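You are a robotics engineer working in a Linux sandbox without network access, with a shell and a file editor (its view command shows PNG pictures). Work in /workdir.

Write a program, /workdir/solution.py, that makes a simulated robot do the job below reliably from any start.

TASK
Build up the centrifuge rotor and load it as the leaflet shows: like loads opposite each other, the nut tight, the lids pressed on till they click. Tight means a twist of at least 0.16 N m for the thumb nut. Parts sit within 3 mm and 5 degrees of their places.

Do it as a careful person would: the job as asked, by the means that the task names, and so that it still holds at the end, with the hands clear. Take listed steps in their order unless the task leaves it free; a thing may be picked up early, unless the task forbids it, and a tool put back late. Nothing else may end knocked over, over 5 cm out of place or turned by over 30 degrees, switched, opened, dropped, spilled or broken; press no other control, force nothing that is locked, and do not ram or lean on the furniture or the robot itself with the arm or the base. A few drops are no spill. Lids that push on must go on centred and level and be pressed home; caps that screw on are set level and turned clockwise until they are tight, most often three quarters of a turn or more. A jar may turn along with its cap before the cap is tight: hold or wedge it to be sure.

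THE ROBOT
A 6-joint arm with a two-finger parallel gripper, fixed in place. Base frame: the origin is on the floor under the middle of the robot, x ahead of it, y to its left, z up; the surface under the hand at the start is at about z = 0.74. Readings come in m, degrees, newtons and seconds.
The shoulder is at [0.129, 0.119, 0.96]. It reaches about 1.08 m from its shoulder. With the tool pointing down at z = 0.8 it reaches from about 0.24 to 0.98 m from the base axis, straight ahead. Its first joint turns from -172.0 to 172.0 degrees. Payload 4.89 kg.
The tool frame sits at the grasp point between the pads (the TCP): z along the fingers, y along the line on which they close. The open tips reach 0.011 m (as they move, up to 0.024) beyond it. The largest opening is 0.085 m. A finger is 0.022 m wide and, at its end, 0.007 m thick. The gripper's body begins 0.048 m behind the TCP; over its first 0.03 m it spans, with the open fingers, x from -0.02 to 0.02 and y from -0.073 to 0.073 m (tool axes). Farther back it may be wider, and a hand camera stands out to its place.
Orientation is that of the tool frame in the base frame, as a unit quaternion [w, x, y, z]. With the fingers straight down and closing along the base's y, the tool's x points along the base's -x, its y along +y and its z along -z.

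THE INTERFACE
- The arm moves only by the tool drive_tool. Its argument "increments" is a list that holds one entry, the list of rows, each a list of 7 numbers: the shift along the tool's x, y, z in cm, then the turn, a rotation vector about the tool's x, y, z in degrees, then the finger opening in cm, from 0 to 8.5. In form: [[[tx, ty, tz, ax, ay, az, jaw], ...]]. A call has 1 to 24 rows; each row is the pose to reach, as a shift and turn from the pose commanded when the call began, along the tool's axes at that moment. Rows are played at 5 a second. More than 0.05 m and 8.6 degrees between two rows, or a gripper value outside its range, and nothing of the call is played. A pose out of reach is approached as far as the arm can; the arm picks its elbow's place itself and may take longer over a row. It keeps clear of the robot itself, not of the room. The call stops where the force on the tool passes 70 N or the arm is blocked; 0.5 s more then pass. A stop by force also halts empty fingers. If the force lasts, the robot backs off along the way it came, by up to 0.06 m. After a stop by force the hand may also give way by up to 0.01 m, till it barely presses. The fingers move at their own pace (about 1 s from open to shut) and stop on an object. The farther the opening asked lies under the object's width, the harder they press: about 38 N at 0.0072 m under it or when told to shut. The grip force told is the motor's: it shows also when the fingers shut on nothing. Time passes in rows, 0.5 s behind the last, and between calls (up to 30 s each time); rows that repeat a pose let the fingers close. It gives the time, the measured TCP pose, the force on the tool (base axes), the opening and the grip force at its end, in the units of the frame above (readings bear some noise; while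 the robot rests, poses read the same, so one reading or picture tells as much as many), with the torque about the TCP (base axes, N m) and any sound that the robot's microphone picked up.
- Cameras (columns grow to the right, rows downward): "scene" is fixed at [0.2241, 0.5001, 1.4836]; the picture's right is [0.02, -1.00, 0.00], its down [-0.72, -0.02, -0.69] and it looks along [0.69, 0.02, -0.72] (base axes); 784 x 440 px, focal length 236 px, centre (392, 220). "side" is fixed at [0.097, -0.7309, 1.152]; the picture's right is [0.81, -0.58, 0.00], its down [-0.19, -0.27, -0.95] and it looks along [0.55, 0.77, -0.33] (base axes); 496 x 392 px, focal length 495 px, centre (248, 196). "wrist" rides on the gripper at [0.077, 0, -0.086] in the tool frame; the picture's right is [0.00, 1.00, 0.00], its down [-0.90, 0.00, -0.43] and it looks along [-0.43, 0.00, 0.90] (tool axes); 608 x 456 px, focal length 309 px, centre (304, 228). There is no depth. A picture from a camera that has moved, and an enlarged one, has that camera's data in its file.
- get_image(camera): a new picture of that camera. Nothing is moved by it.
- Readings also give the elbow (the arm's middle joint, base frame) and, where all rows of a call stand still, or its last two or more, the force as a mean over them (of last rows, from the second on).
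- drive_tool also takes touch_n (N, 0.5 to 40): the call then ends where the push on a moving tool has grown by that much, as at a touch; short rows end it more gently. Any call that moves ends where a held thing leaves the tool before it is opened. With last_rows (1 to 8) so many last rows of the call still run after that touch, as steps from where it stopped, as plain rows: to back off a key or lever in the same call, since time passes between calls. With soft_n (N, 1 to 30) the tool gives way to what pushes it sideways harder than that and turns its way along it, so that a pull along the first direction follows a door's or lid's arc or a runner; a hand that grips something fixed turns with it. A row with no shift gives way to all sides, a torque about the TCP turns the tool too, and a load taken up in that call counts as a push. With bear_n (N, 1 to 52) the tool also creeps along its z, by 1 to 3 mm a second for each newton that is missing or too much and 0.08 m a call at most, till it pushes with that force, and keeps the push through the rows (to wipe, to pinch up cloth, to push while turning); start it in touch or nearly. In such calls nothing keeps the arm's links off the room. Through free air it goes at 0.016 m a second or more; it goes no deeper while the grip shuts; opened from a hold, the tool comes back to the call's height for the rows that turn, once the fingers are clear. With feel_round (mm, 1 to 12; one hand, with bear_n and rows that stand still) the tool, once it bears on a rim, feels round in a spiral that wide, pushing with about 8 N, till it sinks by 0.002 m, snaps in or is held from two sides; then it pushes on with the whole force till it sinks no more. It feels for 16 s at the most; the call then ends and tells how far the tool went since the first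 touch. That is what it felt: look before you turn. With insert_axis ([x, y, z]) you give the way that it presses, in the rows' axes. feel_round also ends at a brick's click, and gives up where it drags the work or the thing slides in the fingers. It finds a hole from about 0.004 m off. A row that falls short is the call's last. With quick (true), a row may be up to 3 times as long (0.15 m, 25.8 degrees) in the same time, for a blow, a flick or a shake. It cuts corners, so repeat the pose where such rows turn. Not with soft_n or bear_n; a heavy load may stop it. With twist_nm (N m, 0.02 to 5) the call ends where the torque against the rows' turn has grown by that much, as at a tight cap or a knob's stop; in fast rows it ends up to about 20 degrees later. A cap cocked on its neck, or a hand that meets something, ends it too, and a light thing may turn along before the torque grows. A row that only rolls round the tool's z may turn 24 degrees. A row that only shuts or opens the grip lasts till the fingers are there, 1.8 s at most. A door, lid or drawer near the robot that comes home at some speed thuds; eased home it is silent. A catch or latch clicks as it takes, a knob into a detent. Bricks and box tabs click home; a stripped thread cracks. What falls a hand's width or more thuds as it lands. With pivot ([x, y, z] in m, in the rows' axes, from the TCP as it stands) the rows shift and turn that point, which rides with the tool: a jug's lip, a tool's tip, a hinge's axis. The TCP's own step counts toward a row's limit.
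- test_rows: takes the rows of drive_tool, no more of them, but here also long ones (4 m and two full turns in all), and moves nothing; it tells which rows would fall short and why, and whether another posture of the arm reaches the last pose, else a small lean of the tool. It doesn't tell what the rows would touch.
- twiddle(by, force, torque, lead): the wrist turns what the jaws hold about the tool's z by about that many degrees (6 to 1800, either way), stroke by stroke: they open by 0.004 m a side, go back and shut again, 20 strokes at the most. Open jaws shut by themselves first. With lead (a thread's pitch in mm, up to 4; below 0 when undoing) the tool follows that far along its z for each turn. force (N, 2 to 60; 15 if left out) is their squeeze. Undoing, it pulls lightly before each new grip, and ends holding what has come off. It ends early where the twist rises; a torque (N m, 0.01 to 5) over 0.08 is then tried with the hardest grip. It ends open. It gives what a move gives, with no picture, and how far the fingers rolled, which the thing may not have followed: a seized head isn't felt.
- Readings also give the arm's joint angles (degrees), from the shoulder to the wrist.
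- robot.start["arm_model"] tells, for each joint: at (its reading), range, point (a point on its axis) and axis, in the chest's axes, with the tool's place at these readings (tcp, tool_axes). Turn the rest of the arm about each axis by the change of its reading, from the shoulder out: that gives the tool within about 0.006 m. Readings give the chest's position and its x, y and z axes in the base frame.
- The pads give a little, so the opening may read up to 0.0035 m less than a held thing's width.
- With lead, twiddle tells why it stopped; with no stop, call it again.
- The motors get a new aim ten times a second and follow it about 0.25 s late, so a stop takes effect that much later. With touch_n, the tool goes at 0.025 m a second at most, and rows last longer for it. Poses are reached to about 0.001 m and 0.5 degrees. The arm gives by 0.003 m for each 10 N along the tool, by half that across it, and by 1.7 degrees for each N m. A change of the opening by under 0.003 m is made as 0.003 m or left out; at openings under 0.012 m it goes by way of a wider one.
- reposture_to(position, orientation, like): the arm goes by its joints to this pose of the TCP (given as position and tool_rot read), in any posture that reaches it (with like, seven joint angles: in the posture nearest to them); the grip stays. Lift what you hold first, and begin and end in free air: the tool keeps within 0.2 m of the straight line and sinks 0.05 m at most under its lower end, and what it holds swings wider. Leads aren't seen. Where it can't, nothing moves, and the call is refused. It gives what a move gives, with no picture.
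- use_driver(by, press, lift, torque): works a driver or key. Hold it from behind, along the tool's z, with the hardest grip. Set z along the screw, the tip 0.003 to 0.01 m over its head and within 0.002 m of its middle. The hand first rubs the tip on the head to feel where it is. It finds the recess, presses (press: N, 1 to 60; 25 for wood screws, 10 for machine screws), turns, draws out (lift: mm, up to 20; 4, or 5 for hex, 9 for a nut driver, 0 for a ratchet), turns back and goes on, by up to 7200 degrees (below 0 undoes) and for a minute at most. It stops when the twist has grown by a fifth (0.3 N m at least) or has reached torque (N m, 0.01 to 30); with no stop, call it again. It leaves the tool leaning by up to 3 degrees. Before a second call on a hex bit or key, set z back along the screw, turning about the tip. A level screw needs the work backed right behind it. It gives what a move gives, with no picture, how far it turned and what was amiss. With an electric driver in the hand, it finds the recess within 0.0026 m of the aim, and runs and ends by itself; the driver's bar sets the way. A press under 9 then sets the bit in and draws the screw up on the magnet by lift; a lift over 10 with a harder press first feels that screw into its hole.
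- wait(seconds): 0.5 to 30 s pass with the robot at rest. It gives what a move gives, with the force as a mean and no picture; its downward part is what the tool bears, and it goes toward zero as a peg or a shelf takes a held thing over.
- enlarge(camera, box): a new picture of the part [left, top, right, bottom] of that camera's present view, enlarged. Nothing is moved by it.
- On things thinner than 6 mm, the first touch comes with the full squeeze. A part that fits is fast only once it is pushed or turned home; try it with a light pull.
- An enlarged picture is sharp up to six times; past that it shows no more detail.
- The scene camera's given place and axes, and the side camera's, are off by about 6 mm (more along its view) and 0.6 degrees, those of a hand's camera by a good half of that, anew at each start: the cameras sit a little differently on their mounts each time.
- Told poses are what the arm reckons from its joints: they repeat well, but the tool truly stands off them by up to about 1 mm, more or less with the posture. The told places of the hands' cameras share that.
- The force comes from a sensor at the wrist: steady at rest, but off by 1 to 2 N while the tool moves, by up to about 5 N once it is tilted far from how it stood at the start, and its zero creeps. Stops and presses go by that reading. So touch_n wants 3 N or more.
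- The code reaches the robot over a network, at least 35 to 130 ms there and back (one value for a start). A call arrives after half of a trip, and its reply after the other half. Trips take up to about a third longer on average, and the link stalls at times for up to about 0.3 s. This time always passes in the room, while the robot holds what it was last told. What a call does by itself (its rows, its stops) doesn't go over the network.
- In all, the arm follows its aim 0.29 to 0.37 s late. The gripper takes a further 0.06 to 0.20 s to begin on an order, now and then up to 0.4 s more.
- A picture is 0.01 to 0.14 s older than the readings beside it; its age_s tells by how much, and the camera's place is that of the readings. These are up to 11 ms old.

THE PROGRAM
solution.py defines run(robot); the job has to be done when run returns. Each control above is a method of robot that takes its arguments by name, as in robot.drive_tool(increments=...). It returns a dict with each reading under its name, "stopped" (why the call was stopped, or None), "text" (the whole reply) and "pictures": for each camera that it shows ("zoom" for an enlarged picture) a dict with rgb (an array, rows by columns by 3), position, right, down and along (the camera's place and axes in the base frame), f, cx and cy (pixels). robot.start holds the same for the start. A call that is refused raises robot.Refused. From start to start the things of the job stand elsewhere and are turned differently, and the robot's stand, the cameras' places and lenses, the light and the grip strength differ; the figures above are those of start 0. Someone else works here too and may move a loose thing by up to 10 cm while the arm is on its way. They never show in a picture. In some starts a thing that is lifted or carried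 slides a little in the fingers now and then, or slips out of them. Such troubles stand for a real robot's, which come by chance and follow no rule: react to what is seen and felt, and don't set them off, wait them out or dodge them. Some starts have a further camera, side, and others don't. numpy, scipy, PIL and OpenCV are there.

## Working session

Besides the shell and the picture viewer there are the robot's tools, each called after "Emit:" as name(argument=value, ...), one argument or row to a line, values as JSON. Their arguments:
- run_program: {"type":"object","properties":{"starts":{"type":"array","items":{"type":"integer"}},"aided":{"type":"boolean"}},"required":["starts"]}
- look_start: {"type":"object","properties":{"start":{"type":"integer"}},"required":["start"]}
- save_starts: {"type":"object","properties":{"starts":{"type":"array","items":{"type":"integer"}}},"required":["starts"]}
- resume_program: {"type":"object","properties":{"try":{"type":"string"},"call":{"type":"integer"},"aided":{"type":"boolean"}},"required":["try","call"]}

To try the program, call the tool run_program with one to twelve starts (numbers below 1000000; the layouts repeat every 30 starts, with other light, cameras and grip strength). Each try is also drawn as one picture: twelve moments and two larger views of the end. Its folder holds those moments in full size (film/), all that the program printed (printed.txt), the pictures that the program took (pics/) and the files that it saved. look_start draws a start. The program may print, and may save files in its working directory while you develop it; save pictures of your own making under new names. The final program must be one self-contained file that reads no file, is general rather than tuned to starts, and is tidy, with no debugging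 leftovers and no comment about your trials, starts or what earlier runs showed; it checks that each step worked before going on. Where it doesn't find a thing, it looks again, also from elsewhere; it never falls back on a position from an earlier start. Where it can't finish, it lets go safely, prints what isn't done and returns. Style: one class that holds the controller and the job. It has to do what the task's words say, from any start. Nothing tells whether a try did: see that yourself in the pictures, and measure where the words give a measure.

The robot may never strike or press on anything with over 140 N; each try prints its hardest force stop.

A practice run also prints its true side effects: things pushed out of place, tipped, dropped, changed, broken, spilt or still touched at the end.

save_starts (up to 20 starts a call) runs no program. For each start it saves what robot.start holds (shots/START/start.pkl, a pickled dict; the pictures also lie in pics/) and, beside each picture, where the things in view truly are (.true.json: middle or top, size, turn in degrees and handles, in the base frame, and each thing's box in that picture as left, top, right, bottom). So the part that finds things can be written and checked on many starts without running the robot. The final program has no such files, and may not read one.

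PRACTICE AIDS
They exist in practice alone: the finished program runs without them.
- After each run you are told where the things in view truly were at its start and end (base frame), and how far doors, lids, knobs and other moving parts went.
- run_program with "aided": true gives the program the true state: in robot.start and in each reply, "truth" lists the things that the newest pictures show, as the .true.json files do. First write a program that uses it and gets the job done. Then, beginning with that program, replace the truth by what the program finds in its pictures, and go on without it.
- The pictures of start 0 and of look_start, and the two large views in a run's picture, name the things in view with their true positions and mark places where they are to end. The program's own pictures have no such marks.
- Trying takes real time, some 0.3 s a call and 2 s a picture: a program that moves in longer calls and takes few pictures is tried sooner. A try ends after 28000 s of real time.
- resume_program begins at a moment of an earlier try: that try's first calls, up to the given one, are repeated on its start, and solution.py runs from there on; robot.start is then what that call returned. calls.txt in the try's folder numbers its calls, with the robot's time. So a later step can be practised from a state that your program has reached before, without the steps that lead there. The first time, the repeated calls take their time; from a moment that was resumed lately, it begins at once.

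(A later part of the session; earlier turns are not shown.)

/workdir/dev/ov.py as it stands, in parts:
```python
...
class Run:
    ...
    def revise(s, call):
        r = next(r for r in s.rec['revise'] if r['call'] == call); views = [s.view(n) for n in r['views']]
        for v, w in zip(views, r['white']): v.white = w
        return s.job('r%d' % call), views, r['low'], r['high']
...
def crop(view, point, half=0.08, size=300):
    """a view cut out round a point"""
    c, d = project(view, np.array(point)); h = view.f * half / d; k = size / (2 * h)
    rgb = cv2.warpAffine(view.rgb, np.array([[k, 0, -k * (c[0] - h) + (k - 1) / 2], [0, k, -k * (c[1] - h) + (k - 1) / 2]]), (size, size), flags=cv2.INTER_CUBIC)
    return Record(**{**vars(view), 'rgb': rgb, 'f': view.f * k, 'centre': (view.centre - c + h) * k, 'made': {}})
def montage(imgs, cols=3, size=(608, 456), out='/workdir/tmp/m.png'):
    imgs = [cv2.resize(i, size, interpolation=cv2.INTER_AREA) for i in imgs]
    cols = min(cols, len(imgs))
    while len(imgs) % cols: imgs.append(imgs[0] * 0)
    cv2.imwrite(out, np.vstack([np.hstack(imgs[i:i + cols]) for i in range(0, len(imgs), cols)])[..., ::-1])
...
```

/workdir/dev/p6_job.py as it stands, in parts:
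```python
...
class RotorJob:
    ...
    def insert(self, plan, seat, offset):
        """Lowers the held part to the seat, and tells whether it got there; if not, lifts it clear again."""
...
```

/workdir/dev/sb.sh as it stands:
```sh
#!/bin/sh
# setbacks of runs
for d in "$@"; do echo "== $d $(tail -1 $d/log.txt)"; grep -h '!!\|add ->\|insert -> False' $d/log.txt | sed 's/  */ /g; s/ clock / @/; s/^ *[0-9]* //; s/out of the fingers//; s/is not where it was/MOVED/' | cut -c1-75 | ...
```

Emit:
run_program(
  starts=[21,22,23,24,25,26,28],
)

```text
start 21: the program ran to its end; ended at 2286 s after 1467 calls; force stops 0; side effects: cf lid0 on the floor; picture: runs/019_start21/film.png
truly, at the start (base frame, m): rotor stand middle [0.494, 0.214, 0.787], turned 0.0 degrees; centrifuge rotor middle [0.649, 0.548, 0.758], turned -89.0 degrees; rotor bucket middle [0.383, 0.388, 0.773], turned -105.0 degrees; tube adapter middle [0.404, -0.019, 0.776], turned -26.0 degrees; culture tube middle [0.635, 0.057, 0.795], turned -103.0 degrees; culture tube middle [0.624, 0.008, 0.795], turned -103.0 degrees; rotor bucket middle [0.431, 0.594, 0.773], turned -107.0 degrees; tube adapter middle [0.361, 0.059, 0.776], turned -25.0 degrees; culture tube middle [0.686, 0.046, 0.795], turned -103.0 degrees; culture tube middle [0.675, -0.003, 0.795], turned -103.0 degrees; rotor bucket middle [0.608, 0.395, 0.773], turned 144.0 degrees; tube adapter middle [0.52, 0.065, 0.776], turned -128.0 degrees; specimen bottle middle [0.509, -0.18, 0.79], turned 154.0 degrees; rotor bucket middle [0.471, 0.429, 0.773], turned 99.0 degrees; tube adapter middle [0.575, -0.145, 0.776], turned -104.0 degrees; specimen bottle middle [0.365, -0.094, 0.79], turned -59.0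 degrees
truly, at the end (base frame, m): rotor stand middle [0.494, 0.214, 0.787], turned 0.0 degrees; centrifuge rotor middle [0.494, 0.214, 0.804], turned -88.0 degrees; rotor bucket middle [0.56, 0.216, 0.785], turned -88.0 degrees; tube adapter middle [0.428, 0.212, 0.792], turned 92.0 degrees; culture tube middle [0.43, 0.199, 0.812], turned -56.0 degrees; culture tube middle [0.561, 0.228, 0.812], turned 13.0 degrees; rotor bucket middle [0.427, 0.212, 0.785], turned -88.0 degrees; tube adapter middle [0.56, 0.216, 0.792], turned 92.0 degrees; culture tube middle [0.561, 0.204, 0.812], turned -90.0 degrees; culture tube middle [0.429, 0.224, 0.812], turned 53.0 degrees; rotor bucket middle [0.491, 0.28, 0.785], turned -178.0 degrees; tube adapter middle [0.497, 0.148, 0.792], turned -178.0 degrees; specimen bottle middle [0.497, 0.147, 0.812], turned -169.0 degrees; rotor bucket middle [0.497, 0.148, 0.785], turned 2.0 degrees; tube adapter middle [0.491, 0.28, 0.792], turned 2.0 degrees; specimen bottle middle [0.491, 0.28, 0.812], turned 3.0 degrees
Not fitted: 1 x lid.

start 22: the program ran to its end; ended at 620 s after 404 calls; force stops 0; side effects: none; picture: runs/019_start22/film.png
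truly, at the start (base frame, m): rotor stand middle [0.639, 0.199, 0.787], turned -91.0 degrees; centrifuge rotor middle [0.689, 0.587, 0.758], turned 73.0 degrees; rotor bucket middle [0.467, 0.429, 0.773], turned 23.0 degrees; tube adapter middle [0.468, 0.286, 0.776], turned 1.0 degrees; culture tube middle [0.664, 0.06, 0.795], turned -90.0 degrees; culture tube middle [0.664, 0.01, 0.795], turned -90.0 degrees; rotor bucket middle [0.459, 0.54, 0.773], turned 18.0 degrees; tube adapter middle [0.504, 0.218, 0.776], turned 85.0 degrees; culture tube middle [0.716, 0.06, 0.795], turned -90.0 degrees; culture tube middle [0.716, 0.01, 0.795], turned -90.0 degrees; rotor bucket middle [0.566, 0.421, 0.773], turned -77.0 degrees; tube adapter middle [0.483, -0.114, 0.776], turned 32.0 degrees; specimen bottle middle [0.6, -0.085, 0.79], turned -140.0 degrees; rotor bucket middle [0.734, 0.417, 0.773], turned -165.0 degrees; tube adapter middle [0.684, -0.119, 0.776], turned 42.0 degrees; specimen bottle middle [0.896, -0.059, 0.79], turned -176.0 degrees
truly, at the end (base frame, m): rotor stand middle [0.639, 0.199, 0.787], turned -91.0 degrees; centrifuge rotor middle [0.765, 0.364, 0.79], turned 15.0 degrees; rotor bucket middle [0.467, 0.429, 0.773], turned 23.0 degrees; tube adapter middle [0.468, 0.286, 0.776], turned 1.0 degrees; culture tube middle [0.664, 0.06, 0.795], turned -90.0 degrees; culture tube middle [0.664, 0.01, 0.795], turned -90.0 degrees; rotor bucket middle [0.459, 0.54, 0.773], turned 18.0 degrees; tube adapter middle [0.504, 0.218, 0.776], turned 85.0 degrees; culture tube middle [0.716, 0.06, 0.795], turned -90.0 degrees; culture tube middle [0.716, 0.01, 0.795], turned -90.0 degrees; rotor bucket middle [0.566, 0.421, 0.773], turned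 -77.0 degrees; tube adapter middle [0.483, -0.114, 0.776], turned 32.0 degrees; specimen bottle middle [0.6, -0.085, 0.79], turned -140.0 degrees; rotor bucket middle [0.715, 0.446, 0.773], turned -152.0 degrees; tube adapter middle [0.684, -0.119, 0.776], turned 42.0 degrees; specimen bottle middle [0.896, -0.059, 0.79], turned -176.0 degrees
Not fitted: 1 x rotor, 1 x nut, 4 x bucket, 2 x blue adapter, 2 x yellow adapter, 4 x tube, 2 x bottle, 4 x lid.

start 23: the program ran to its end; ended at 1526 s after 811 calls; force stops 0; side effects: none; picture: runs/019_start23/film.png
truly, at the start (base frame, m): rotor stand middle [0.536, 0.283, 0.787], turned 1.0 degrees; centrifuge rotor middle [0.538, 0.699, 0.758], turned 33.0 degrees; rotor bucket middle [0.29, 0.484, 0.773], turned 69.0 degrees; tube adapter middle [0.371, 0.213, 0.776], turned 116.0 degrees; culture tube middle [0.484, 0.08, 0.795], turned -88.0 degrees; culture tube middle [0.486, 0.03, 0.795], turned -88.0 degrees; rotor bucket middle [0.36, 0.672, 0.773], turned 146.0 degrees; tube adapter middle [0.502, -0.088, 0.776], turned -18.0 degrees; culture tube middle [0.536, 0.082, 0.795], turned -88.0 degrees; culture tube middle [0.538, 0.032, 0.795], turned -88.0 degrees; rotor bucket middle [0.366, 0.319, 0.773], turned 83.0 degrees; tube adapter middle [0.308, 0.099, 0.776], turned 143.0 degrees; specimen bottle middle [0.32, -0.184, 0.79], turned -117.0 degrees; rotor bucket middle [0.482, 0.458, 0.773], turned 140.0 degrees; tube adapter middle [0.593, -0.222, 0.776], turned 168.0 degrees; specimen bottle middle [0.644, 0.102, 0.79], turned -72.0 degrees
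truly, at the end (base frame, m): rotor stand middle [0.536, 0.283, 0.787], turned 1.0 degrees; centrifuge rotor middle [0.536, 0.283, 0.804], turned 1.0 degrees; rotor bucket middle [0.602, 0.283, 0.785], turned 91.0 degrees; tube adapter middle [0.602, 0.283, 0.792], turned -90.0 degrees; culture tube middle [0.603, 0.296, 0.812], turned 12.0 degrees; culture tube middle [0.472, 0.296, 0.812], turned 57.0 degrees; rotor bucket middle [0.536, 0.349, 0.785], turned -179.0 degrees; tube adapter middle [0.47, 0.283, 0.792], turned 90.0 degrees; culture tube middle [0.603, 0.271, 0.812], turned -88.0 degrees; culture tube middle [0.472, 0.271, 0.812], turned -12.0 degrees; rotor bucket middle [0.469, 0.283, 0.785], turned 90.0 degrees; tube adapter middle [0.536, 0.348, 0.792], turned -179.0 degrees; specimen bottle middle [0.536, 0.347, 0.812], turned -25.0 degrees; rotor bucket middle [0.537, 0.216, 0.785], turned -179.0 degrees; tube adapter middle [0.538, 0.216, 0.792], turned -179.0 degrees; specimen bottle middle [0.538, 0.215, 0.812], turned -74.0 degrees
The rotor is built up and loaded.

start 24: the program ran to its end; ended at 618 s after 404 calls; force stops 0; side effects: none; picture: runs/019_start24/film.png
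truly, at the start (base frame, m): rotor stand middle [0.529, 0.241, 0.787], turned -86.0 degrees; centrifuge rotor middle [0.728, 0.609, 0.758], turned -43.0 degrees; rotor bucket middle [0.363, 0.209, 0.773], turned 24.0 degrees; tube adapter middle [0.387, 0.103, 0.776], turned -93.0 degrees; culture tube middle [0.538, 0.073, 0.795], turned -90.0 degrees; culture tube middle [0.537, 0.023, 0.795], turned -90.0 degrees; rotor bucket middle [0.389, 0.499, 0.773], turned -76.0 degrees; tube adapter middle [0.44, -0.04, 0.776], turned -99.0 degrees; culture tube middle [0.59, 0.073, 0.795], turned -90.0 degrees; culture tube middle [0.589, 0.023, 0.795], turned -90.0 degrees; rotor bucket middle [0.515, 0.482, 0.773], turned 21.0 degrees; tube adapter middle [0.436, 0.035, 0.776], turned -157.0 degrees; specimen bottle middle [0.686, -0.011, 0.79], turned -17.0 degrees; rotor bucket middle [0.672, 0.325, 0.773], turned 80.0 degrees; tube adapter middle [0.587, -0.269, 0.776], turned -9.0 degrees; specimen bottle middle [0.522, -0.119, 0.79], turned -70.0 degrees
truly, at the end (base frame, m): rotor stand middle [0.529, 0.241, 0.787], turned -86.0 degrees; centrifuge rotor middle [0.685, 0.417, 0.792], turned -63.0 degrees; rotor bucket middle [0.363, 0.209, 0.773], turned 24.0 degrees; tube adapter middle [0.387, 0.103, 0.776], turned -93.0 degrees; culture tube middle [0.538, 0.073, 0.795], turned -90.0 degrees; culture tube middle [0.537, 0.023, 0.795], turned -90.0 degrees; rotor bucket middle [0.389, 0.499, 0.773], turned -76.0 degrees; tube adapter middle [0.44, -0.04, 0.776], turned -99.0 degrees; culture tube middle [0.59, 0.073, 0.795], turned -90.0 degrees; culture tube middle [0.589, 0.023, 0.795], turned -90.0 degrees; rotor bucket middle [0.515, 0.482,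 0.773], turned 21.0 degrees; tube adapter middle [0.436, 0.035, 0.776], turned -157.0 degrees; specimen bottle middle [0.686, -0.011, 0.79], turned -17.0 degrees; rotor bucket middle [0.671, 0.32, 0.773], turned 81.0 degrees; tube adapter middle [0.587, -0.269, 0.776], turned -9.0 degrees; specimen bottle middle [0.522, -0.119, 0.79], turned -70.0 degrees
Not fitted: 1 x rotor, 1 x nut, 4 x bucket, 2 x blue adapter, 2 x yellow adapter, 4 x tube, 2 x bottle, 4 x lid.

start 25: the program ran to its end; ended at 1184 s after 661 calls; force stops 0; side effects: none; picture: runs/019_start25/film.png
truly, at the start (base frame, m): rotor stand middle [0.62, 0.235, 0.787], turned -90.0 degrees; centrifuge rotor middle [0.715, 0.609, 0.758], turned -71.0 degrees; rotor bucket middle [0.78, 0.341, 0.773], turned 38.0 degrees; tube adapter middle [0.521, 0.038, 0.776], turned 137.0 degrees; culture tube middle [0.642, 0.064, 0.795], turned -87.0 degrees; culture tube middle [0.644, 0.014, 0.795], turned -87.0 degrees; rotor bucket middle [0.557, 0.632, 0.773], turned 91.0 degrees; tube adapter middle [0.442, 0.08, 0.776], turned -63.0 degrees; culture tube middle [0.693, 0.067, 0.795], turned -87.0 degrees; culture tube middle [0.696, 0.017, 0.795], turned -87.0 degrees; rotor bucket middle [0.46, 0.218, 0.773], turned 16.0 degrees; tube adapter middle [0.453, -0.107, 0.776], turned -96.0 degrees; specimen bottle middle [0.443, 0.153, 0.79], turned 11.0 degrees; rotor bucket middle [0.463, 0.398, 0.773], turned -6.0 degrees; tube adapter middle [0.576, -0.147, 0.776], turned 170.0 degrees; specimen bottle middle [0.455, -0.032, 0.79], turned -178.0 degrees
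truly, at the end (base frame, m): rotor stand middle [0.62, 0.235, 0.787], turned -90.0 degrees; centrifuge rotor middle [0.62, 0.235, 0.804], turned -89.0 degrees; rotor bucket middle [0.621, 0.17, 0.785], turned 1.0 degrees; tube adapter middle [0.555, 0.235, 0.792], turned -89.0 degrees; culture tube middle [0.642, 0.064, 0.795], turned -87.0 degrees; culture tube middle [0.644, 0.014, 0.795], turned -87.0 degrees; rotor bucket middle [0.554, 0.235, 0.785], turned 91.0 degrees; tube adapter middle [0.636, 0.288, 0.834], turned 64.0 degrees; culture tube middle [0.693, 0.067, 0.795], turned -87.0 degrees; culture tube middle [0.696, 0.017, 0.795], turned -87.0 degrees; rotor bucket middle [0.619, 0.302, 0.785], turned 0.0 degrees; tube adapter middle [0.453, -0.107, 0.776], turned -96.0 degrees; specimen bottle middle [0.443, 0.153, 0.79], turned 11.0 degrees; rotor bucket middle [0.686, 0.236, 0.785], turned 91.0 degrees; tube adapter middle [0.576, -0.147, 0.776], turned 170.0 degrees; specimen bottle middle [0.455, -0.032, 0.79], turned -178.0 degrees
Not fitted: 1 x blue adapter, 2 x yellow adapter, 4 x tube, 2 x bottle, 4 x lid.

start 26: the program ran to its end; ended at 1298 s after 686 calls; force stops 0; side effects: none; picture: runs/019_start26/film.png
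truly, at the start (base frame, m): rotor stand middle [0.456, 0.301, 0.787], turned -92.0 degrees; centrifuge rotor middle [0.618, 0.655, 0.758], turned -15.0 degrees; rotor bucket middle [0.45, 0.532, 0.773], turned 67.0 degrees; tube adapter middle [0.599, 0.179, 0.776], turned 129.0 degrees; culture tube middle [0.564, 0.06, 0.795], turned -90.0 degrees; culture tube middle [0.564, 0.01, 0.795], turned -90.0 degrees; rotor bucket middle [0.349, 0.51, 0.773], turned -129.0 degrees; tube adapter middle [0.369, -0.27, 0.776], turned -97.0 degrees; culture tube middle [0.616, 0.06, 0.795], turned -90.0 degrees; culture tube middle [0.616, 0.01, 0.795], turned -90.0 degrees; rotor bucket middle [0.55, 0.48, 0.773], turned -165.0 degrees; tube adapter middle [0.319, 0.209, 0.776], turned -103.0 degrees; specimen bottle middle [0.419, 0.043, 0.79], turned -107.0 degrees; rotor bucket middle [0.429, 0.659, 0.773], turned 75.0 degrees; tube adapter middle [0.534, -0.274, 0.776], turned -115.0 degrees; specimen bottle middle [0.477, 0.155, 0.79], turned 153.0 degrees
truly, at the end (base frame, m): rotor stand middle [0.456, 0.3, 0.787], turned -92.0 degrees; centrifuge rotor middle [0.455, 0.3, 0.804], turned -93.0 degrees; rotor bucket middle [0.452, 0.235, 0.785], turned -3.0 degrees; tube adapter middle [0.521, 0.297, 0.792], turned 87.0 degrees; culture tube middle [0.387, 0.291, 0.812], turned -15.0 degrees; culture tube middle [0.389, 0.317, 0.812], turned 4.0 degrees; rotor bucket middle [0.39, 0.304, 0.785], turned -93.0 degrees; tube adapter middle [0.389, 0.304, 0.792], turned 87.0 degrees; culture tube middle [0.519, 0.285, 0.812], turned -29.0 degrees; culture tube middle [0.52, 0.309, 0.812], turned 27.0 degrees; rotor bucket middle [0.459, 0.366, 0.785], turned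 177.0 degrees; tube adapter middle [0.459, 0.366, 0.792], turned 177.0 degrees; specimen bottle middle [0.453, 0.236, 0.812], turned -59.0 degrees; rotor bucket middle [0.522, 0.297, 0.785], turned 87.0 degrees; tube adapter middle [0.452, 0.235, 0.792], turned -3.0 degrees; specimen bottle middle [0.459, 0.365, 0.812], turned 168.0 degrees
The rotor is built up and loaded.

start 28: the program ran to its end; ended at 917 s after 527 calls; force stops 0; side effects: none; picture: runs/019_start28/film.png
truly, at the start (base frame, m): rotor stand middle [0.463, 0.217, 0.787], turned -167.0 degrees; centrifuge rotor middle [0.521, 0.608, 0.758], turned -102.0 degrees; rotor bucket middle [0.291, 0.157, 0.773], turned 88.0 degrees; tube adapter middle [0.412, 0.043, 0.776], turned 83.0 degrees; culture tube middle [0.514, 0.06, 0.795], turned -90.0 degrees; culture tube middle [0.514, 0.01, 0.795], turned -90.0 degrees; rotor bucket middle [0.317, 0.581, 0.773], turned -140.0 degrees; tube adapter middle [0.291, -0.056, 0.776], turned 166.0 degrees; culture tube middle [0.566, 0.06, 0.795], turned -90.0 degrees; culture tube middle [0.566, 0.01, 0.795], turned -90.0 degrees; rotor bucket middle [0.312, 0.402, 0.773], turned 83.0 degrees; tube adapter middle [0.442, -0.136, 0.776], turned 88.0 degrees; specimen bottle middle [0.612, 0.067, 0.79], turned 144.0 degrees; rotor bucket middle [0.392, 0.427, 0.773], turned 80.0 degrees; tube adapter middle [0.433, -0.053, 0.776], turned -128.0 degrees; specimen bottle middle [0.487, -0.265, 0.79], turned 147.0 degrees
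truly, at the end (base frame, m): rotor stand middle [0.463, 0.217, 0.787], turned -167.0 degrees; centrifuge rotor middle [0.463, 0.217, 0.804], turned -168.0 degrees; rotor bucket middle [0.528, 0.231, 0.785], turned -78.0 degrees; tube adapter middle [0.412, 0.043, 0.776], turned 83.0 degrees; culture tube middle [0.514, 0.06, 0.795], turned -90.0 degrees; culture tube middle [0.514, 0.01, 0.795], turned -90.0 degrees; rotor bucket middle [0.441, 0.327, 0.781], turned -58.0 degrees; tube adapter middle [0.291, -0.056, 0.776], turned 166.0 degrees; culture tube middle [0.566, 0.06, 0.795], turned -90.0 degrees; culture tube middle [0.566, 0.01, 0.795], turned -90.0 degrees; rotor bucket middle [0.398, 0.204, 0.785], turned -78.0 degrees; tube adapter middle [0.442, -0.136, 0.776], turned 88.0 degrees; specimen bottle middle [0.612, 0.067, 0.79], turned 144.0 degrees; rotor bucket middle [0.476, 0.153, 0.785], turned 11.0 degrees; tube adapter middle [0.433, -0.053, 0.776], turned -128.0 degrees; specimen bottle middle [0.487, -0.265, 0.79], turned 147.0 degrees
Not fitted: 1 x bucket, 2 x blue adapter, 2 x yellow adapter, 4 x tube, 2 x bottle, 4 x lid.
```

```bash
cd /workdir; W=1100 sh dev/sb.sh runs/019_* | sed 's/!! travel the [a-z ]* was dropped @[0-9.]*;//g; s/!! //g'
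```

```text
== runs/019_start21 3616 1467  END clock 2285.6 cpu 841 rss 591 MB
206 insert the bucket slipped  @484.1;220 add -> bucket[493.3 278.7 11.5|0 t1.0];319 CHAOS tube [495.0 185.7 146.5|83 t0.2];319 insert the tube was dropped @662.8;333 add -> tube[563.2 133.2 10.8|-5 t0.6] q0.58 r0.10;478 CHAOS lid [394.6 -113.6 180.2|-26 t43.6];478 set_down the lid was dropped @921.4;596 insert -> False left 30.5;622 CHAOS lid [488.2 -110.6 144.4|47 t0.2];622 set_down the lid was dropped @1173.3;636 add -> lid[477.7 -99.7 23.6|-132 t92.6] q0.57 r0.32;765 CHAOS lid [612.7 -261.8 209.6|67 t0.2];765 set_down the lid was dropped @1445.1;779 add -> lid[679.5 -371.1 23.6|-102 t92.6] q0.50 r0.26;844 add -> lid[-62.3 -418.1 57.2|4 t180.0] q0.45 r0.03;884 insert -> False left 30.5;895 insert -> False left 30.3;906 insert -> False left 30.3;924 take the lid MOVED @1703.7;1068 add -> stand[494.5 213.4 -0.0|0 t0.0] q0.33 r0.35;1133 add -> lid[-61.1 -416.5 57.2|5 t180.0] q0.45 r0.02;1138 take the lid MOVED @1946.3;1202 travel the arm did not get there @1967.4;

== runs/019_start22 1238  404  END clock 620.0 cpu 391 rss 572 MB
79 CHAOS rotor [710.4 268.3 151.8|104 t0.3];79 insert the rotor was dropped @135.6;93 add -> bucket[715.1 445.6 -0.0|29 t0.0] q0.39 r0.14;

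== runs/019_start23 2109  811  END clock 1526.3 cpu 231 rss 571 MB
79 CHAOS rotor [609.6 391.3 157.5|100 t0.2];79 insert the rotor was dropped @138.7;93 add -> rotor[615.4 486.2 0.0|16 t0.0] q0.63 r1.45;179 take the bucket did not come between the fingers @457.6;193 add -> bucket[341.3 413.6 0.0|66 t0.0] q0.47 r0.22;512 CHAOS lid [449.8 350.9 144.7|67 t0.3];512 insert the lid was dropped @999.7;526 add -> lid[361.6 457.1 57.2|75 t180.0] q0.57 r0.21;536 take the lid did not come between the fingers @1041.6;550 add -> lid[361.8 456.5 57.2|75 t180.0] q0.54 r0.25;561 take the lid did not come between the fingers @1086.3;575 add -> lid[362.9 457.1 57.2|75 t180.0] q0.57 r0.24;586 take the lid did not come between the fingers @1133.4;600 add -> lid[363.0 456.6 57.2|75 t180.0] q0.55 r0.26;611 take the lid did not come between the fingers @1181.0;625 add -> lid[363.0 456.5 57.2|75 t180.0] q0.54 r0.25;

== runs/019_start24 1241  404  END clock 617.6 cpu 387 rss 605 MB
79 CHAOS rotor [629.0 307.8 159.4|102 t0.4];79 insert the rotor was dropped @135.5;159 add -> bucket[670.5 319.9 0.0|78 t0.0] q0.33 r0.15;

== runs/019_start25 1906  661  END clock 1183.8 cpu 326 rss 569 MB
101 CHAOS nut [659.7 235.4 144.6|90 t0.3];101 insert the nut was dropped @167.5;115 add -> nut[692.9 315.8 11.9|0 t0.6] q0.73 r0.15;178 CHAOS bucket [652.2 304.7 146.1|74 t0.3];178 insert the bucket was dropped @473.9;192 add -> bucket[570.3 372.8 20.0|161 t90.0] q0.61 r0.26;203 take the bucket did not come between the fingers @523.4;217 add -> bucket[570.6 372.8 20.0|162 t90.0] q0.53 r0.22;337 CHAOS blue adapter [684.3 277.4 144.1|91 t0.4];337 insert the blue adapter was dropped @741.8;

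== runs/019_start26 2020  686  END clock 1297.5 cpu 281 rss 594 MB
79 CHAOS rotor [494.9 299.3 145.6|88 t0.1];79 insert the rotor was dropped @139.1;93 add -> rotor[528.7 317.3 10.2|18 t0.0] q0.53 r1.09;268 travel the blue adapter slipped  @605.8;282 add -> blue adapter[675.6 120.9 25.5|-128 t90.0] q0.54 r0.30;282 add -> tube[563.6 59.5 5.0|4 t0.0] q0.48 r0.07;

== runs/019_start28 1523  527  END clock 917.0 cpu 368 rss 619 MB
132 CHAOS bucket [427.5 315.0 163.4|-30 t0.3];132 insert the bucket was dropped @356.2;212 add -> lid[398.9 -236.2 23.6|-106 t92.6] q0.54 r0.33;526 add -> bucket[689.7 61.4 66.3|92 t180.0] q0.28 r0.08;
```

```bash
cd /workdir; cat > tmp/t.py <<'E'
import sys; sys.path.insert(0,'dev')
from ov import *
imgs=[]
for name,call,p in (('019_start22',93,(.765,.364,.79)),('019_start24',93,(.685,.417,.792)),('019_start25',351,(.636,.288,.834)),('019_start28',146,(.441,.327,.781))):
    r=Run(name); job,views,low,high=r.revise(call)
    imgs+=[crop(v,p,.12,380).rgb for v in views]
montage(imgs,4,(380,380))
E
python tmp/t.py
```

```text
(no output)
```

View /workdir/tmp/m.png

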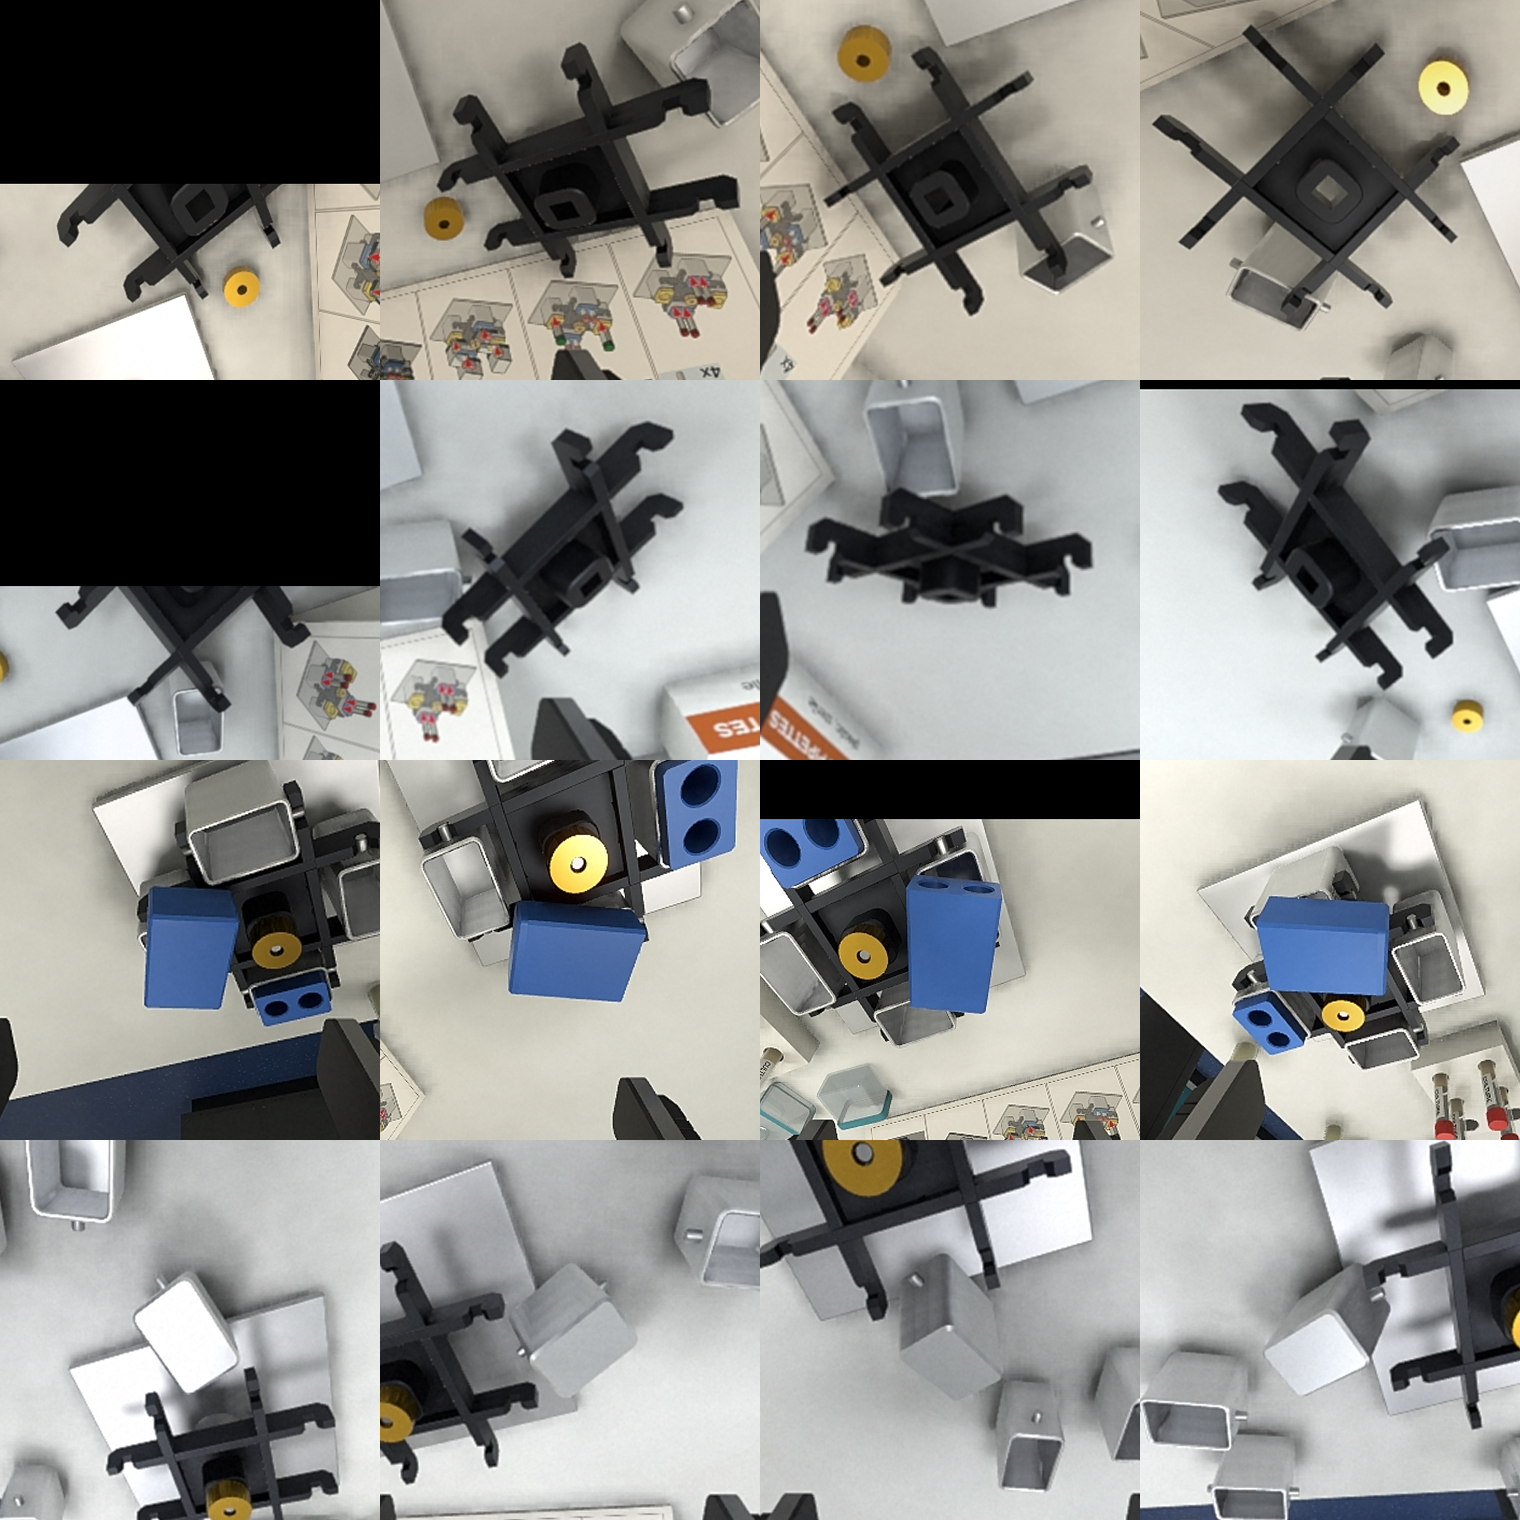

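```bash
cd /workdir; cat tmp/cfg.json; echo; ls; ls runs | tail -20; wc -l dev/*.py; cat dev/build.sh
```

```text
{"limit":3600,"hook":"/workdir/tmp/chaos.py","p":0.2,"span":[0.4,1.0],"kinds":["rotor","nut","bucket","blue adapter","yellow adapter","tube","bottle","lid"]}

dev
old
pics
runs
shots
solution.py
start0
tmp
017_start10
017_start12
017_start14
017_start15
017_start16
017_start9
018_start12
018_start14
018_start16
018_start17
018_start18
018_start19
018_start20
019_start21
019_start22
019_start23
019_start24
019_start25
019_start26
019_start28
    35 dev/arm0.py
    62 dev/base.py
    10 dev/cal0.py
    46 dev/cal1.py
    10 dev/data.py
    15 dev/e1.py
    24 dev/e2.py
    23 dev/e3.py
    14 dev/e4.py
    34 dev/e5.py
    24 dev/e6.py
    24 dev/e7.py
    46 dev/e8.py
     8 dev/ed.py
    16 dev/fing.py
    96 dev/measure.py
    13 dev/mont.py
    63 dev/ov.py
   162 dev/p1_geom.py
   142 dev/p2_kinds.py
    84 dev/p3_view.py
   123 dev/p4_arm.py
   316 dev/p5_find.py
   770 dev/p6_job.py
    14 dev/pm.py
    47 dev/rect.py
    19 dev/stats.py
   111 dev/trace.py
  2351 total
cd /workdir; cat dev/p1_geom.py dev/p2_kinds.py dev/p3_view.py dev/p4_arm.py dev/p5_find.py dev/p6_job.py > tmp/clean.py
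if [ "$1" = final ]; then cp tmp/clean.py solution.py; else cat tmp/clean.py dev/trace.py > solution.py; fi
python -m pyflakes solution.py 2>/dev/null; python -c "import ast;ast.parse(open('solution.py').read())"; wc -l tmp/clean.py
```

```bash
cd /workdir; cat dev/p1_geom.py dev/p2_kinds.py
```

```text
import collections
import contextlib
import functools
import itertools
from types import SimpleNamespace as Record

import cv2
import numpy as np
from scipy import ndimage, optimize
from scipy.spatial.transform import Rotation

MM = 0.001
TABLE = 0.74
WIDEST = 0.085
UP = np.array([0.0, 0.0, 1.0])


# ---------------------------------------------------------------- poses (4 x 4 matrices, metres)

def shift(x=0.0, y=0.0, z=0.0):
    pose = np.eye(4)
    pose[:3, 3] = x, y, z
    return pose


def turn(axis, degrees):
    pose = np.eye(4)
    pose[:3, :3] = Rotation.from_euler(axis, degrees, degrees=True).as_matrix()
    return pose


def nudge(six):
    """The pose of a shift and a rotation vector."""
    pose = shift(*six[:3])
    pose[:3, :3] = Rotation.from_rotvec(six[3:]).as_matrix()
    return pose


def as_six(pose):
    return np.r_[pose[:3, 3], Rotation.from_matrix(pose[:3, :3]).as_rotvec()]


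def inverse(pose):
    back = np.eye(4)
    back[:3, :3] = pose[:3, :3].T
    back[:3, 3] = -pose[:3, :3].T @ pose[:3, 3]
    return back


def carry(pose, points):
    return np.asarray(points) @ pose[:3, :3].T + pose[:3, 3]


def dot(one, other):
    return np.einsum('...i,...i->...', one, other)


def unit(vectors):
    return vectors / np.sqrt(dot(vectors, vectors) + 1e-24)[..., None]


def heading(vector):
    return np.degrees(np.arctan2(vector[1], vector[0]))


def level(pose):
    """The pose without its tilt."""
    return shift(*pose[:3, 3]) @ turn('z', heading(pose[:, 0]))


def wrap(degrees, period=360.0):
    return (degrees + period / 2) % period - period / 2


# ---------------------------------------------------------------- shapes (given in millimetres)

def ring(z, half_x, half_y=None, radius=None, facets=6):
    """A level rectangle with rounded corners, or a circle if only half_x is given."""
    if half_y is None:
        angle = np.arange(32) * np.pi / 16
        return np.c_[half_x * np.cos(angle), half_x * np.sin(angle), np.full(32, z)]
    points = []
    for k, (sx, sy) in enumerate([(1, 1), (-1, 1), (-1, -1), (1, -1)]):
        for angle in (k + np.linspace(0, 1, facets + 1)) * np.pi / 2:
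            points.append([sx * (half_x - radius) + radius * np.cos(angle),
                           sy * (half_y - radius) + radius * np.sin(angle), z])
    return np.array(points)


def loft(rings, pose=np.eye(4), spacing=2.0, skip=(), painted=True):
    """Samples the edges of a surface that runs through the rings, but for the rings in skip.

    Each row holds a point, the edge's direction, the normals of the two faces that meet there,
    whether the edge is sharp (the others only show as outline), whether it has the part's colour,
    and the length that the sample stands for.
    """
    rings = np.array(rings, float) * MM
    following = np.roll(rings, -1, axis=1)
    sides = unit(np.cross(following[:-1] - rings[:-1], rings[1:] - rings[:-1]))
    caps = np.broadcast_to(UP, sides[:1].shape)
    faces = np.concatenate([-caps, sides, caps])
    rows = []

    def sample(start, end, one, other):
        length = np.linalg.norm(end - start)
        count = int(length / (spacing * MM) + 0.63) or 1
        for t in (np.arange(count) + 0.5) / count:
            rows.append([*(start + t * (end - start)), *((end - start) / length),
                         *one, *other, one @ other < 0.9, painted, length / count])

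    for k, i in np.ndindex(rings.shape[:2]):
        if k not in skip:
            sample(rings[k, i], following[k, i], faces[k, i], faces[k + 1, i])
        if k < len(sides) and np.linalg.norm(rings[k + 1, i] - rings[k, i]) > 2.6 * MM:
            sample(rings[k, i], rings[k + 1, i], sides[k, i - 1], sides[k, i])
    return moved(np.array(rows), pose)


def moved(edges, pose):
    edges = edges.copy()
    edges[:, :12] = (edges[:, :12].reshape(-1, 4, 3) @ pose[:3, :3].T).reshape(-1, 12)
    edges[:, :3] += pose[:3, 3]
    return edges


def block(x, y, z, pose=np.eye(4)):
    """A box as its pose and half sizes; each extent is a (low, high) pair or a half size."""
    low, high = np.array([e if np.ndim(e) else (-e, e) for e in (x, y, z)], float).T * MM
    return pose @ shift(*(low + high) / 2), (high - low) / 2


def placed(blocks, pose):
    return [(pose @ where, half) for where, half in blocks]


def behind(points, eye, blocks, grow=-0.3 * MM):
    """Which points the blocks hide from the eye."""
    if not blocks or not len(points):
        return np.zeros(len(points), bool)
    poses, halves = (np.array(column) for column in zip(*blocks))
    sights, offsets = unit(points - eye), poses[:, :3, 3] - eye
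    middle = unit(sights.mean(0))
    spans = np.arcsin(np.minimum(np.linalg.norm(halves + 2 * MM, axis=1) / np.linalg.norm(offsets, axis=1), 1))
    near = np.arccos(np.clip(unit(offsets) @ middle, -1, 1)) < spans + np.arccos((sights @ middle).min() - 1e-9)
    enter, leave = np.zeros((near.sum(), 1)), np.ones((near.sum(), 1))
    for axes, half in zip(poses[near, :3, :3].T, halves[near].T + grow):
        way = axes.T @ (points - eye).T + 1e-12
        centre, half = dot(axes.T, offsets[near])[:, None] / way, half[:, None] / np.abs(way)
        enter, leave = np.maximum(enter, centre - half), np.minimum(leave, centre + half)
    return (enter < leave).any(0)


def gap(points, blocks, far=0.05):
    """The least distance from the points to the blocks, up to far; below zero if inside."""
    least = far
    low, high = points.min(0), points.max(0)
    for pose, half in blocks:
        if np.linalg.norm(np.clip(pose[:3, 3], low, high) - pose[:3, 3]) < np.linalg.norm(half) + least:
            x, y, z = np.abs(pose[:3, :3].T @ (points - pose[:3, 3]).T) - half[:, None]
            outside = np.sqrt(sum(np.maximum(e, 0) ** 2 for e in (x, y, z)))
            least = min(least, (outside + np.minimum(np.maximum(np.maximum(x, y), z), 0)).min())
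    return least


# ---------------------------------------------------------------- the parts (z up from the foot)

def disc(radius, z):
    """Blocks that fill a cylinder."""
    return [block(0.92 * radius, 0.38 * radius, z, turn('z', a)) for a in (0, 45, 90, 135)]


def grounded(edges, pose):
    """The pose shifted so that the edges are centred on the z axis and reach down to zero."""
    points = carry(pose, edges[:, :3])
    low, high = points.min(0), points.max(0)
    return shift(*-(low + high)[:2] / 2, -low[2]) @ pose


def make_kind(name, count, paint, period, edges, solid, hull, rests=(), grips=(), clear=0.0):
    """A kind of part.

    It looks the same after a turn by period (0: any turn). Its solid blocks hide things, and its
    hull blocks are kept clear of. Rests are the turns in which it can lie, besides upright.
    Grips are pairs of a closing direction and a width, with the heights at which to take it.
    Clear is how far it is believed in without its colour showing.
    """
    edges = np.vstack(edges)
    return Record(name=name, count=count, paint=paint, period=period, edges=edges, solid=solid, hull=hull,
                  rests=[grounded(edges, rest) for rest in [np.eye(4), *rests]], grips=grips, clear=clear,
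                  height=edges[:, 2].max(), radius=np.hypot(edges[:, 0], edges[:, 1]).max(),
                  skin=np.unique(np.round(edges[:, :3] / 0.005), axis=0, return_index=True)[1])


def stand_kind():
    edges = [loft([ring(0, 95, 95, 2, 2), ring(10, 95, 95, 2, 2), ring(11, 94, 94, 1, 2)], spacing=6),
             loft([ring(11, 22), ring(15, 17), ring(46, 17)], skip=[1]),
             loft([ring(46, 7, 7, 1.6, 3), ring(76.7, 7, 7, 1.6, 3), ring(80, 5, 5, 0.1, 3)]),
             loft([ring(80, 4), ring(93, 4), ring(95, 3)], skip=[0, 1])]
    solid = [block(94, 94, (0, 11)), *disc(17, (11, 46)), block(6.5, 6.5, (46, 77)), block(3, 3, (80, 93))]
    hull = [block(95, 95, (0, 11)), block(17, 17, (11, 46)), block(7, 7, (46, 95))]
    return make_kind('stand', 1, 'plain', 90, edges, solid, hull)


def rotor_kind():
    half = [(75.2, 0), (81.1, 5.9), (81.1, 22), (73.5, 22), (70, 18.5), (70, 11.5),
            (62.2, 11.5), (62.2, 18.5), (58.7, 22)]
    outline = np.array(half + [(-x, z) for x, z in half[::-1]])
    arm = loft([np.c_[outline, np.full(len(outline), y)] for y in (29.9, 36.8)], turn('x', 90), 4)
    hub = loft([ring(12, 16, 16, 9.3), ring(35, 16, 16, 9.3), ring(36, 15, 15, 8.3),
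                ring(36, 7.2, 7.2, 0.2), ring(34, 7.2, 7.2, 0.2)], skip=[0, 4])
    y = (-36.8, -29.9)
    beam = [block(59, y, (0, 22)), block(75, y, (0, 11.5)),
            block((73, 81), y, (6, 22)), block((-81, -73), y, (6, 22))]
    quarters = [turn('z', a) for a in (0, 90, 180, 270)]
    solid = [b for q in quarters for b in placed(beam, q)]
    solid += [block(31, 31, (0, 12)), block(15.5, 11, (0, 35)), block(11, 15.5, (0, 35))]
    hull = [block(81.1, y, (0, 22), q) for q in quarters] + [block(31, 31, (0, 12)), block(16, 16, (0, 36))]
    return make_kind('rotor', 1, 'black', 90, [moved(arm, q) for q in quarters] + [hub], solid, hull,
                     [turn('x', 180)], [(0, 32, [27])])


def nut_kind():
    edges = [loft([ring(2, 4.4), ring(0, 4.4), ring(0, 15.1), ring(16, 15.1), ring(16, 4.4), ring(14, 4.4)],
                  skip=[0, 5])]
    return make_kind('nut', 1, 'yellow', 0, edges, disc(15, (0, 16)), disc(15.1, (0, 16)),
                     [turn('x', 90)], [(0, 30, [12])])


def bucket_kind():
    wall = [ring(z, 29 - inset, 20 - inset, 6 - inset)
            for z, inset in [(0, 1.6), (2, 0), (65.3, 0), (66.3, 1), (66.3, 2), (65.3, 3), (64, 3)]]
    pin = loft([ring(29, 3.5)[::2], ring(36.3, 3.5)[::2], ring(37, 2.8)[::2]],
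               shift(z=0.0492) @ turn('y', 90), skip=[1])
    return make_kind('bucket', 4, 'plain', 180, [loft(wall, spacing=3, skip=[6]), pin, moved(pin, turn('z', 180))],
                     [block(28, 19, (1, 63))], [block(29, 20, (0, 66.3)), block(37, 3.5, (45.7, 52.7))],
                     [turn('x', 90), turn('y', 80.3), turn('x', 180)],
                     [(90, 40, [61, 35]), (0, 58, [62, 30])])


def adapter_kind(paint, radius, holes):
    body = [ring(z, 25.55 - inset, 16.55 - inset, 2, 1) for z, inset in [(0, 1), (1.7, 0), (73, 0)]]
    bores = [loft([ring(73, radius + 4), ring(73, radius + 1), ring(72, radius), ring(70, radius)],
                  shift(x * MM), skip=[0, 3]) for x in holes]
    return make_kind(paint + ' adapter', 2, paint, 180, [loft(body, spacing=3), *bores],
                     [block(24.5, 15.5, (1, 71))], [block(25.6, 16.6, (0, 73))],
                     [turn('x', 90), turn('y', 90), turn('x', 180)],
                     [(90, 33, [72, 45]), (0, 51, [72, 45])])


def vial_kind(name, count, paint, body, cap, shoulder, height):
    crown = [ring(height - 1 + np.sin(a), cap - 1 + np.cos(a)) for a in np.linspace(0, np.pi / 2, 5)]
    edges = [loft([ring(0, body - 0.6), ring(0.6, body), ring(shoulder, body)], spacing=4, skip=[2], painted=False),
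             loft([ring(shoulder, cap), *crown])]
    return make_kind(name, count, paint, 0, edges, disc(cap, (shoulder, height - 1)) + disc(body, (1, shoulder)),
                     disc(cap, (0, height)), [turn('x', 89)],
                     [(0, 2 * cap, [height - 9]), (0, 2 * body, [60, 25])])


def lid_kind():
    rim = loft([ring(0, 32.2, 23.3, 7.8), ring(8, 32.2, 23.3, 7.8), ring(10.25, 29.9, 21, 5.6)])
    dome = loft([ring(10.25, 29.9, 21, 5.6), ring(55, 29.9, 21, 5.6), ring(57.2, 27.7, 18.8, 3.4)],
                spacing=4, skip=[0], painted=False)
    return make_kind('lid', 4, 'teal', 180, [rim, dome], [block(30.7, 21.8, (0.5, 8))],
                     [block(32.2, 23.3, (0, 10)), block(29.9, 21, (10, 57.2))],
                     [turn('x', 92.6), turn('y', 92.6), turn('x', 180)],
                     [(90, 42, [38]), (0, 60, [38, 30])], 0.75)


def rack_kind():
    holes = [(x, side * y, r) for x, y, r in [(-50.5, 26, 9.5), (-0.5, 26, 9.5), (51.5, 29, 13.5)]
             for side in (1, -1)]
    bores = [loft([ring(35, r + 3), ring(35, r), ring(33, r)], shift(x * MM, y * MM), skip=[0, 2])[::2]
             for x, y, r in holes]
    body = loft([ring(0, 75, 50, 0.5, 1), ring(35, 75, 50, 0.5, 1)], spacing=5)
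    return make_kind('rack', 1, 'plain', 360, [body, *bores], [block(74, 49, (0, 34))], [block(75, 50, (0, 35))])


STAND, ROTOR, NUT, BUCKET, LID, RACK = (
    stand_kind(), rotor_kind(), nut_kind(), bucket_kind(), lid_kind(), rack_kind())
BLUE, YELLOW = adapter_kind('blue', 8.5, [-12.5, 12.5]), adapter_kind('yellow', 13, [0])
TUBE = vial_kind('tube', 4, 'red', 8.05, 9.3, 87.4, 101)
BOTTLE = vial_kind('bottle', 2, 'green', 12.05, 13.6, 87.0, 100.3)
KINDS = [BLUE, YELLOW, BOTTLE, TUBE, ROTOR, LID, NUT, STAND, RACK, BUCKET]


def empty_seats():
    """The seats to fill, in the leaflet's order.

    Each has its pose on the part that fills another seat (or on the stand), the height above
    that pose at which the two first meet, and how far the tool may lean there.
    """
    def seat(kind, on, pose, entry, lean=47):
        return Record(kind=kind, on=on, pose=pose, entry=entry, lean=lean, part=None, done=False)

    rotor = seat(ROTOR, None, shift(z=0.046), 0.049)
    nut = seat(NUT, rotor, shift(z=0.045), 0.004)
    buckets = [seat(BUCKET, rotor, turn('z', a) @ shift(0, 0.0661, -0.0343), 0.057, 17) for a in (0, 180, 90, 270)]
    adapters = [seat(kind, bucket, shift(z=0.0036), 0.063, 17)
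                for kind, bucket in zip((BLUE, BLUE, YELLOW, YELLOW), buckets)]
    tubes = [seat(TUBE, adapter, shift(x, 0, 0.0059), 0.067) for adapter in adapters[:2] for x in (-0.0125, 0.0125)]
    bottles = [seat(BOTTLE, adapter, shift(z=0.0059), 0.067) for adapter in adapters[2:]]
    lids = [seat(LID, bucket, shift(z=0.0597), 0.017, 17) for bucket in buckets]
    return [rotor, nut, *buckets, *adapters, *tubes, *bottles, *lids]
```

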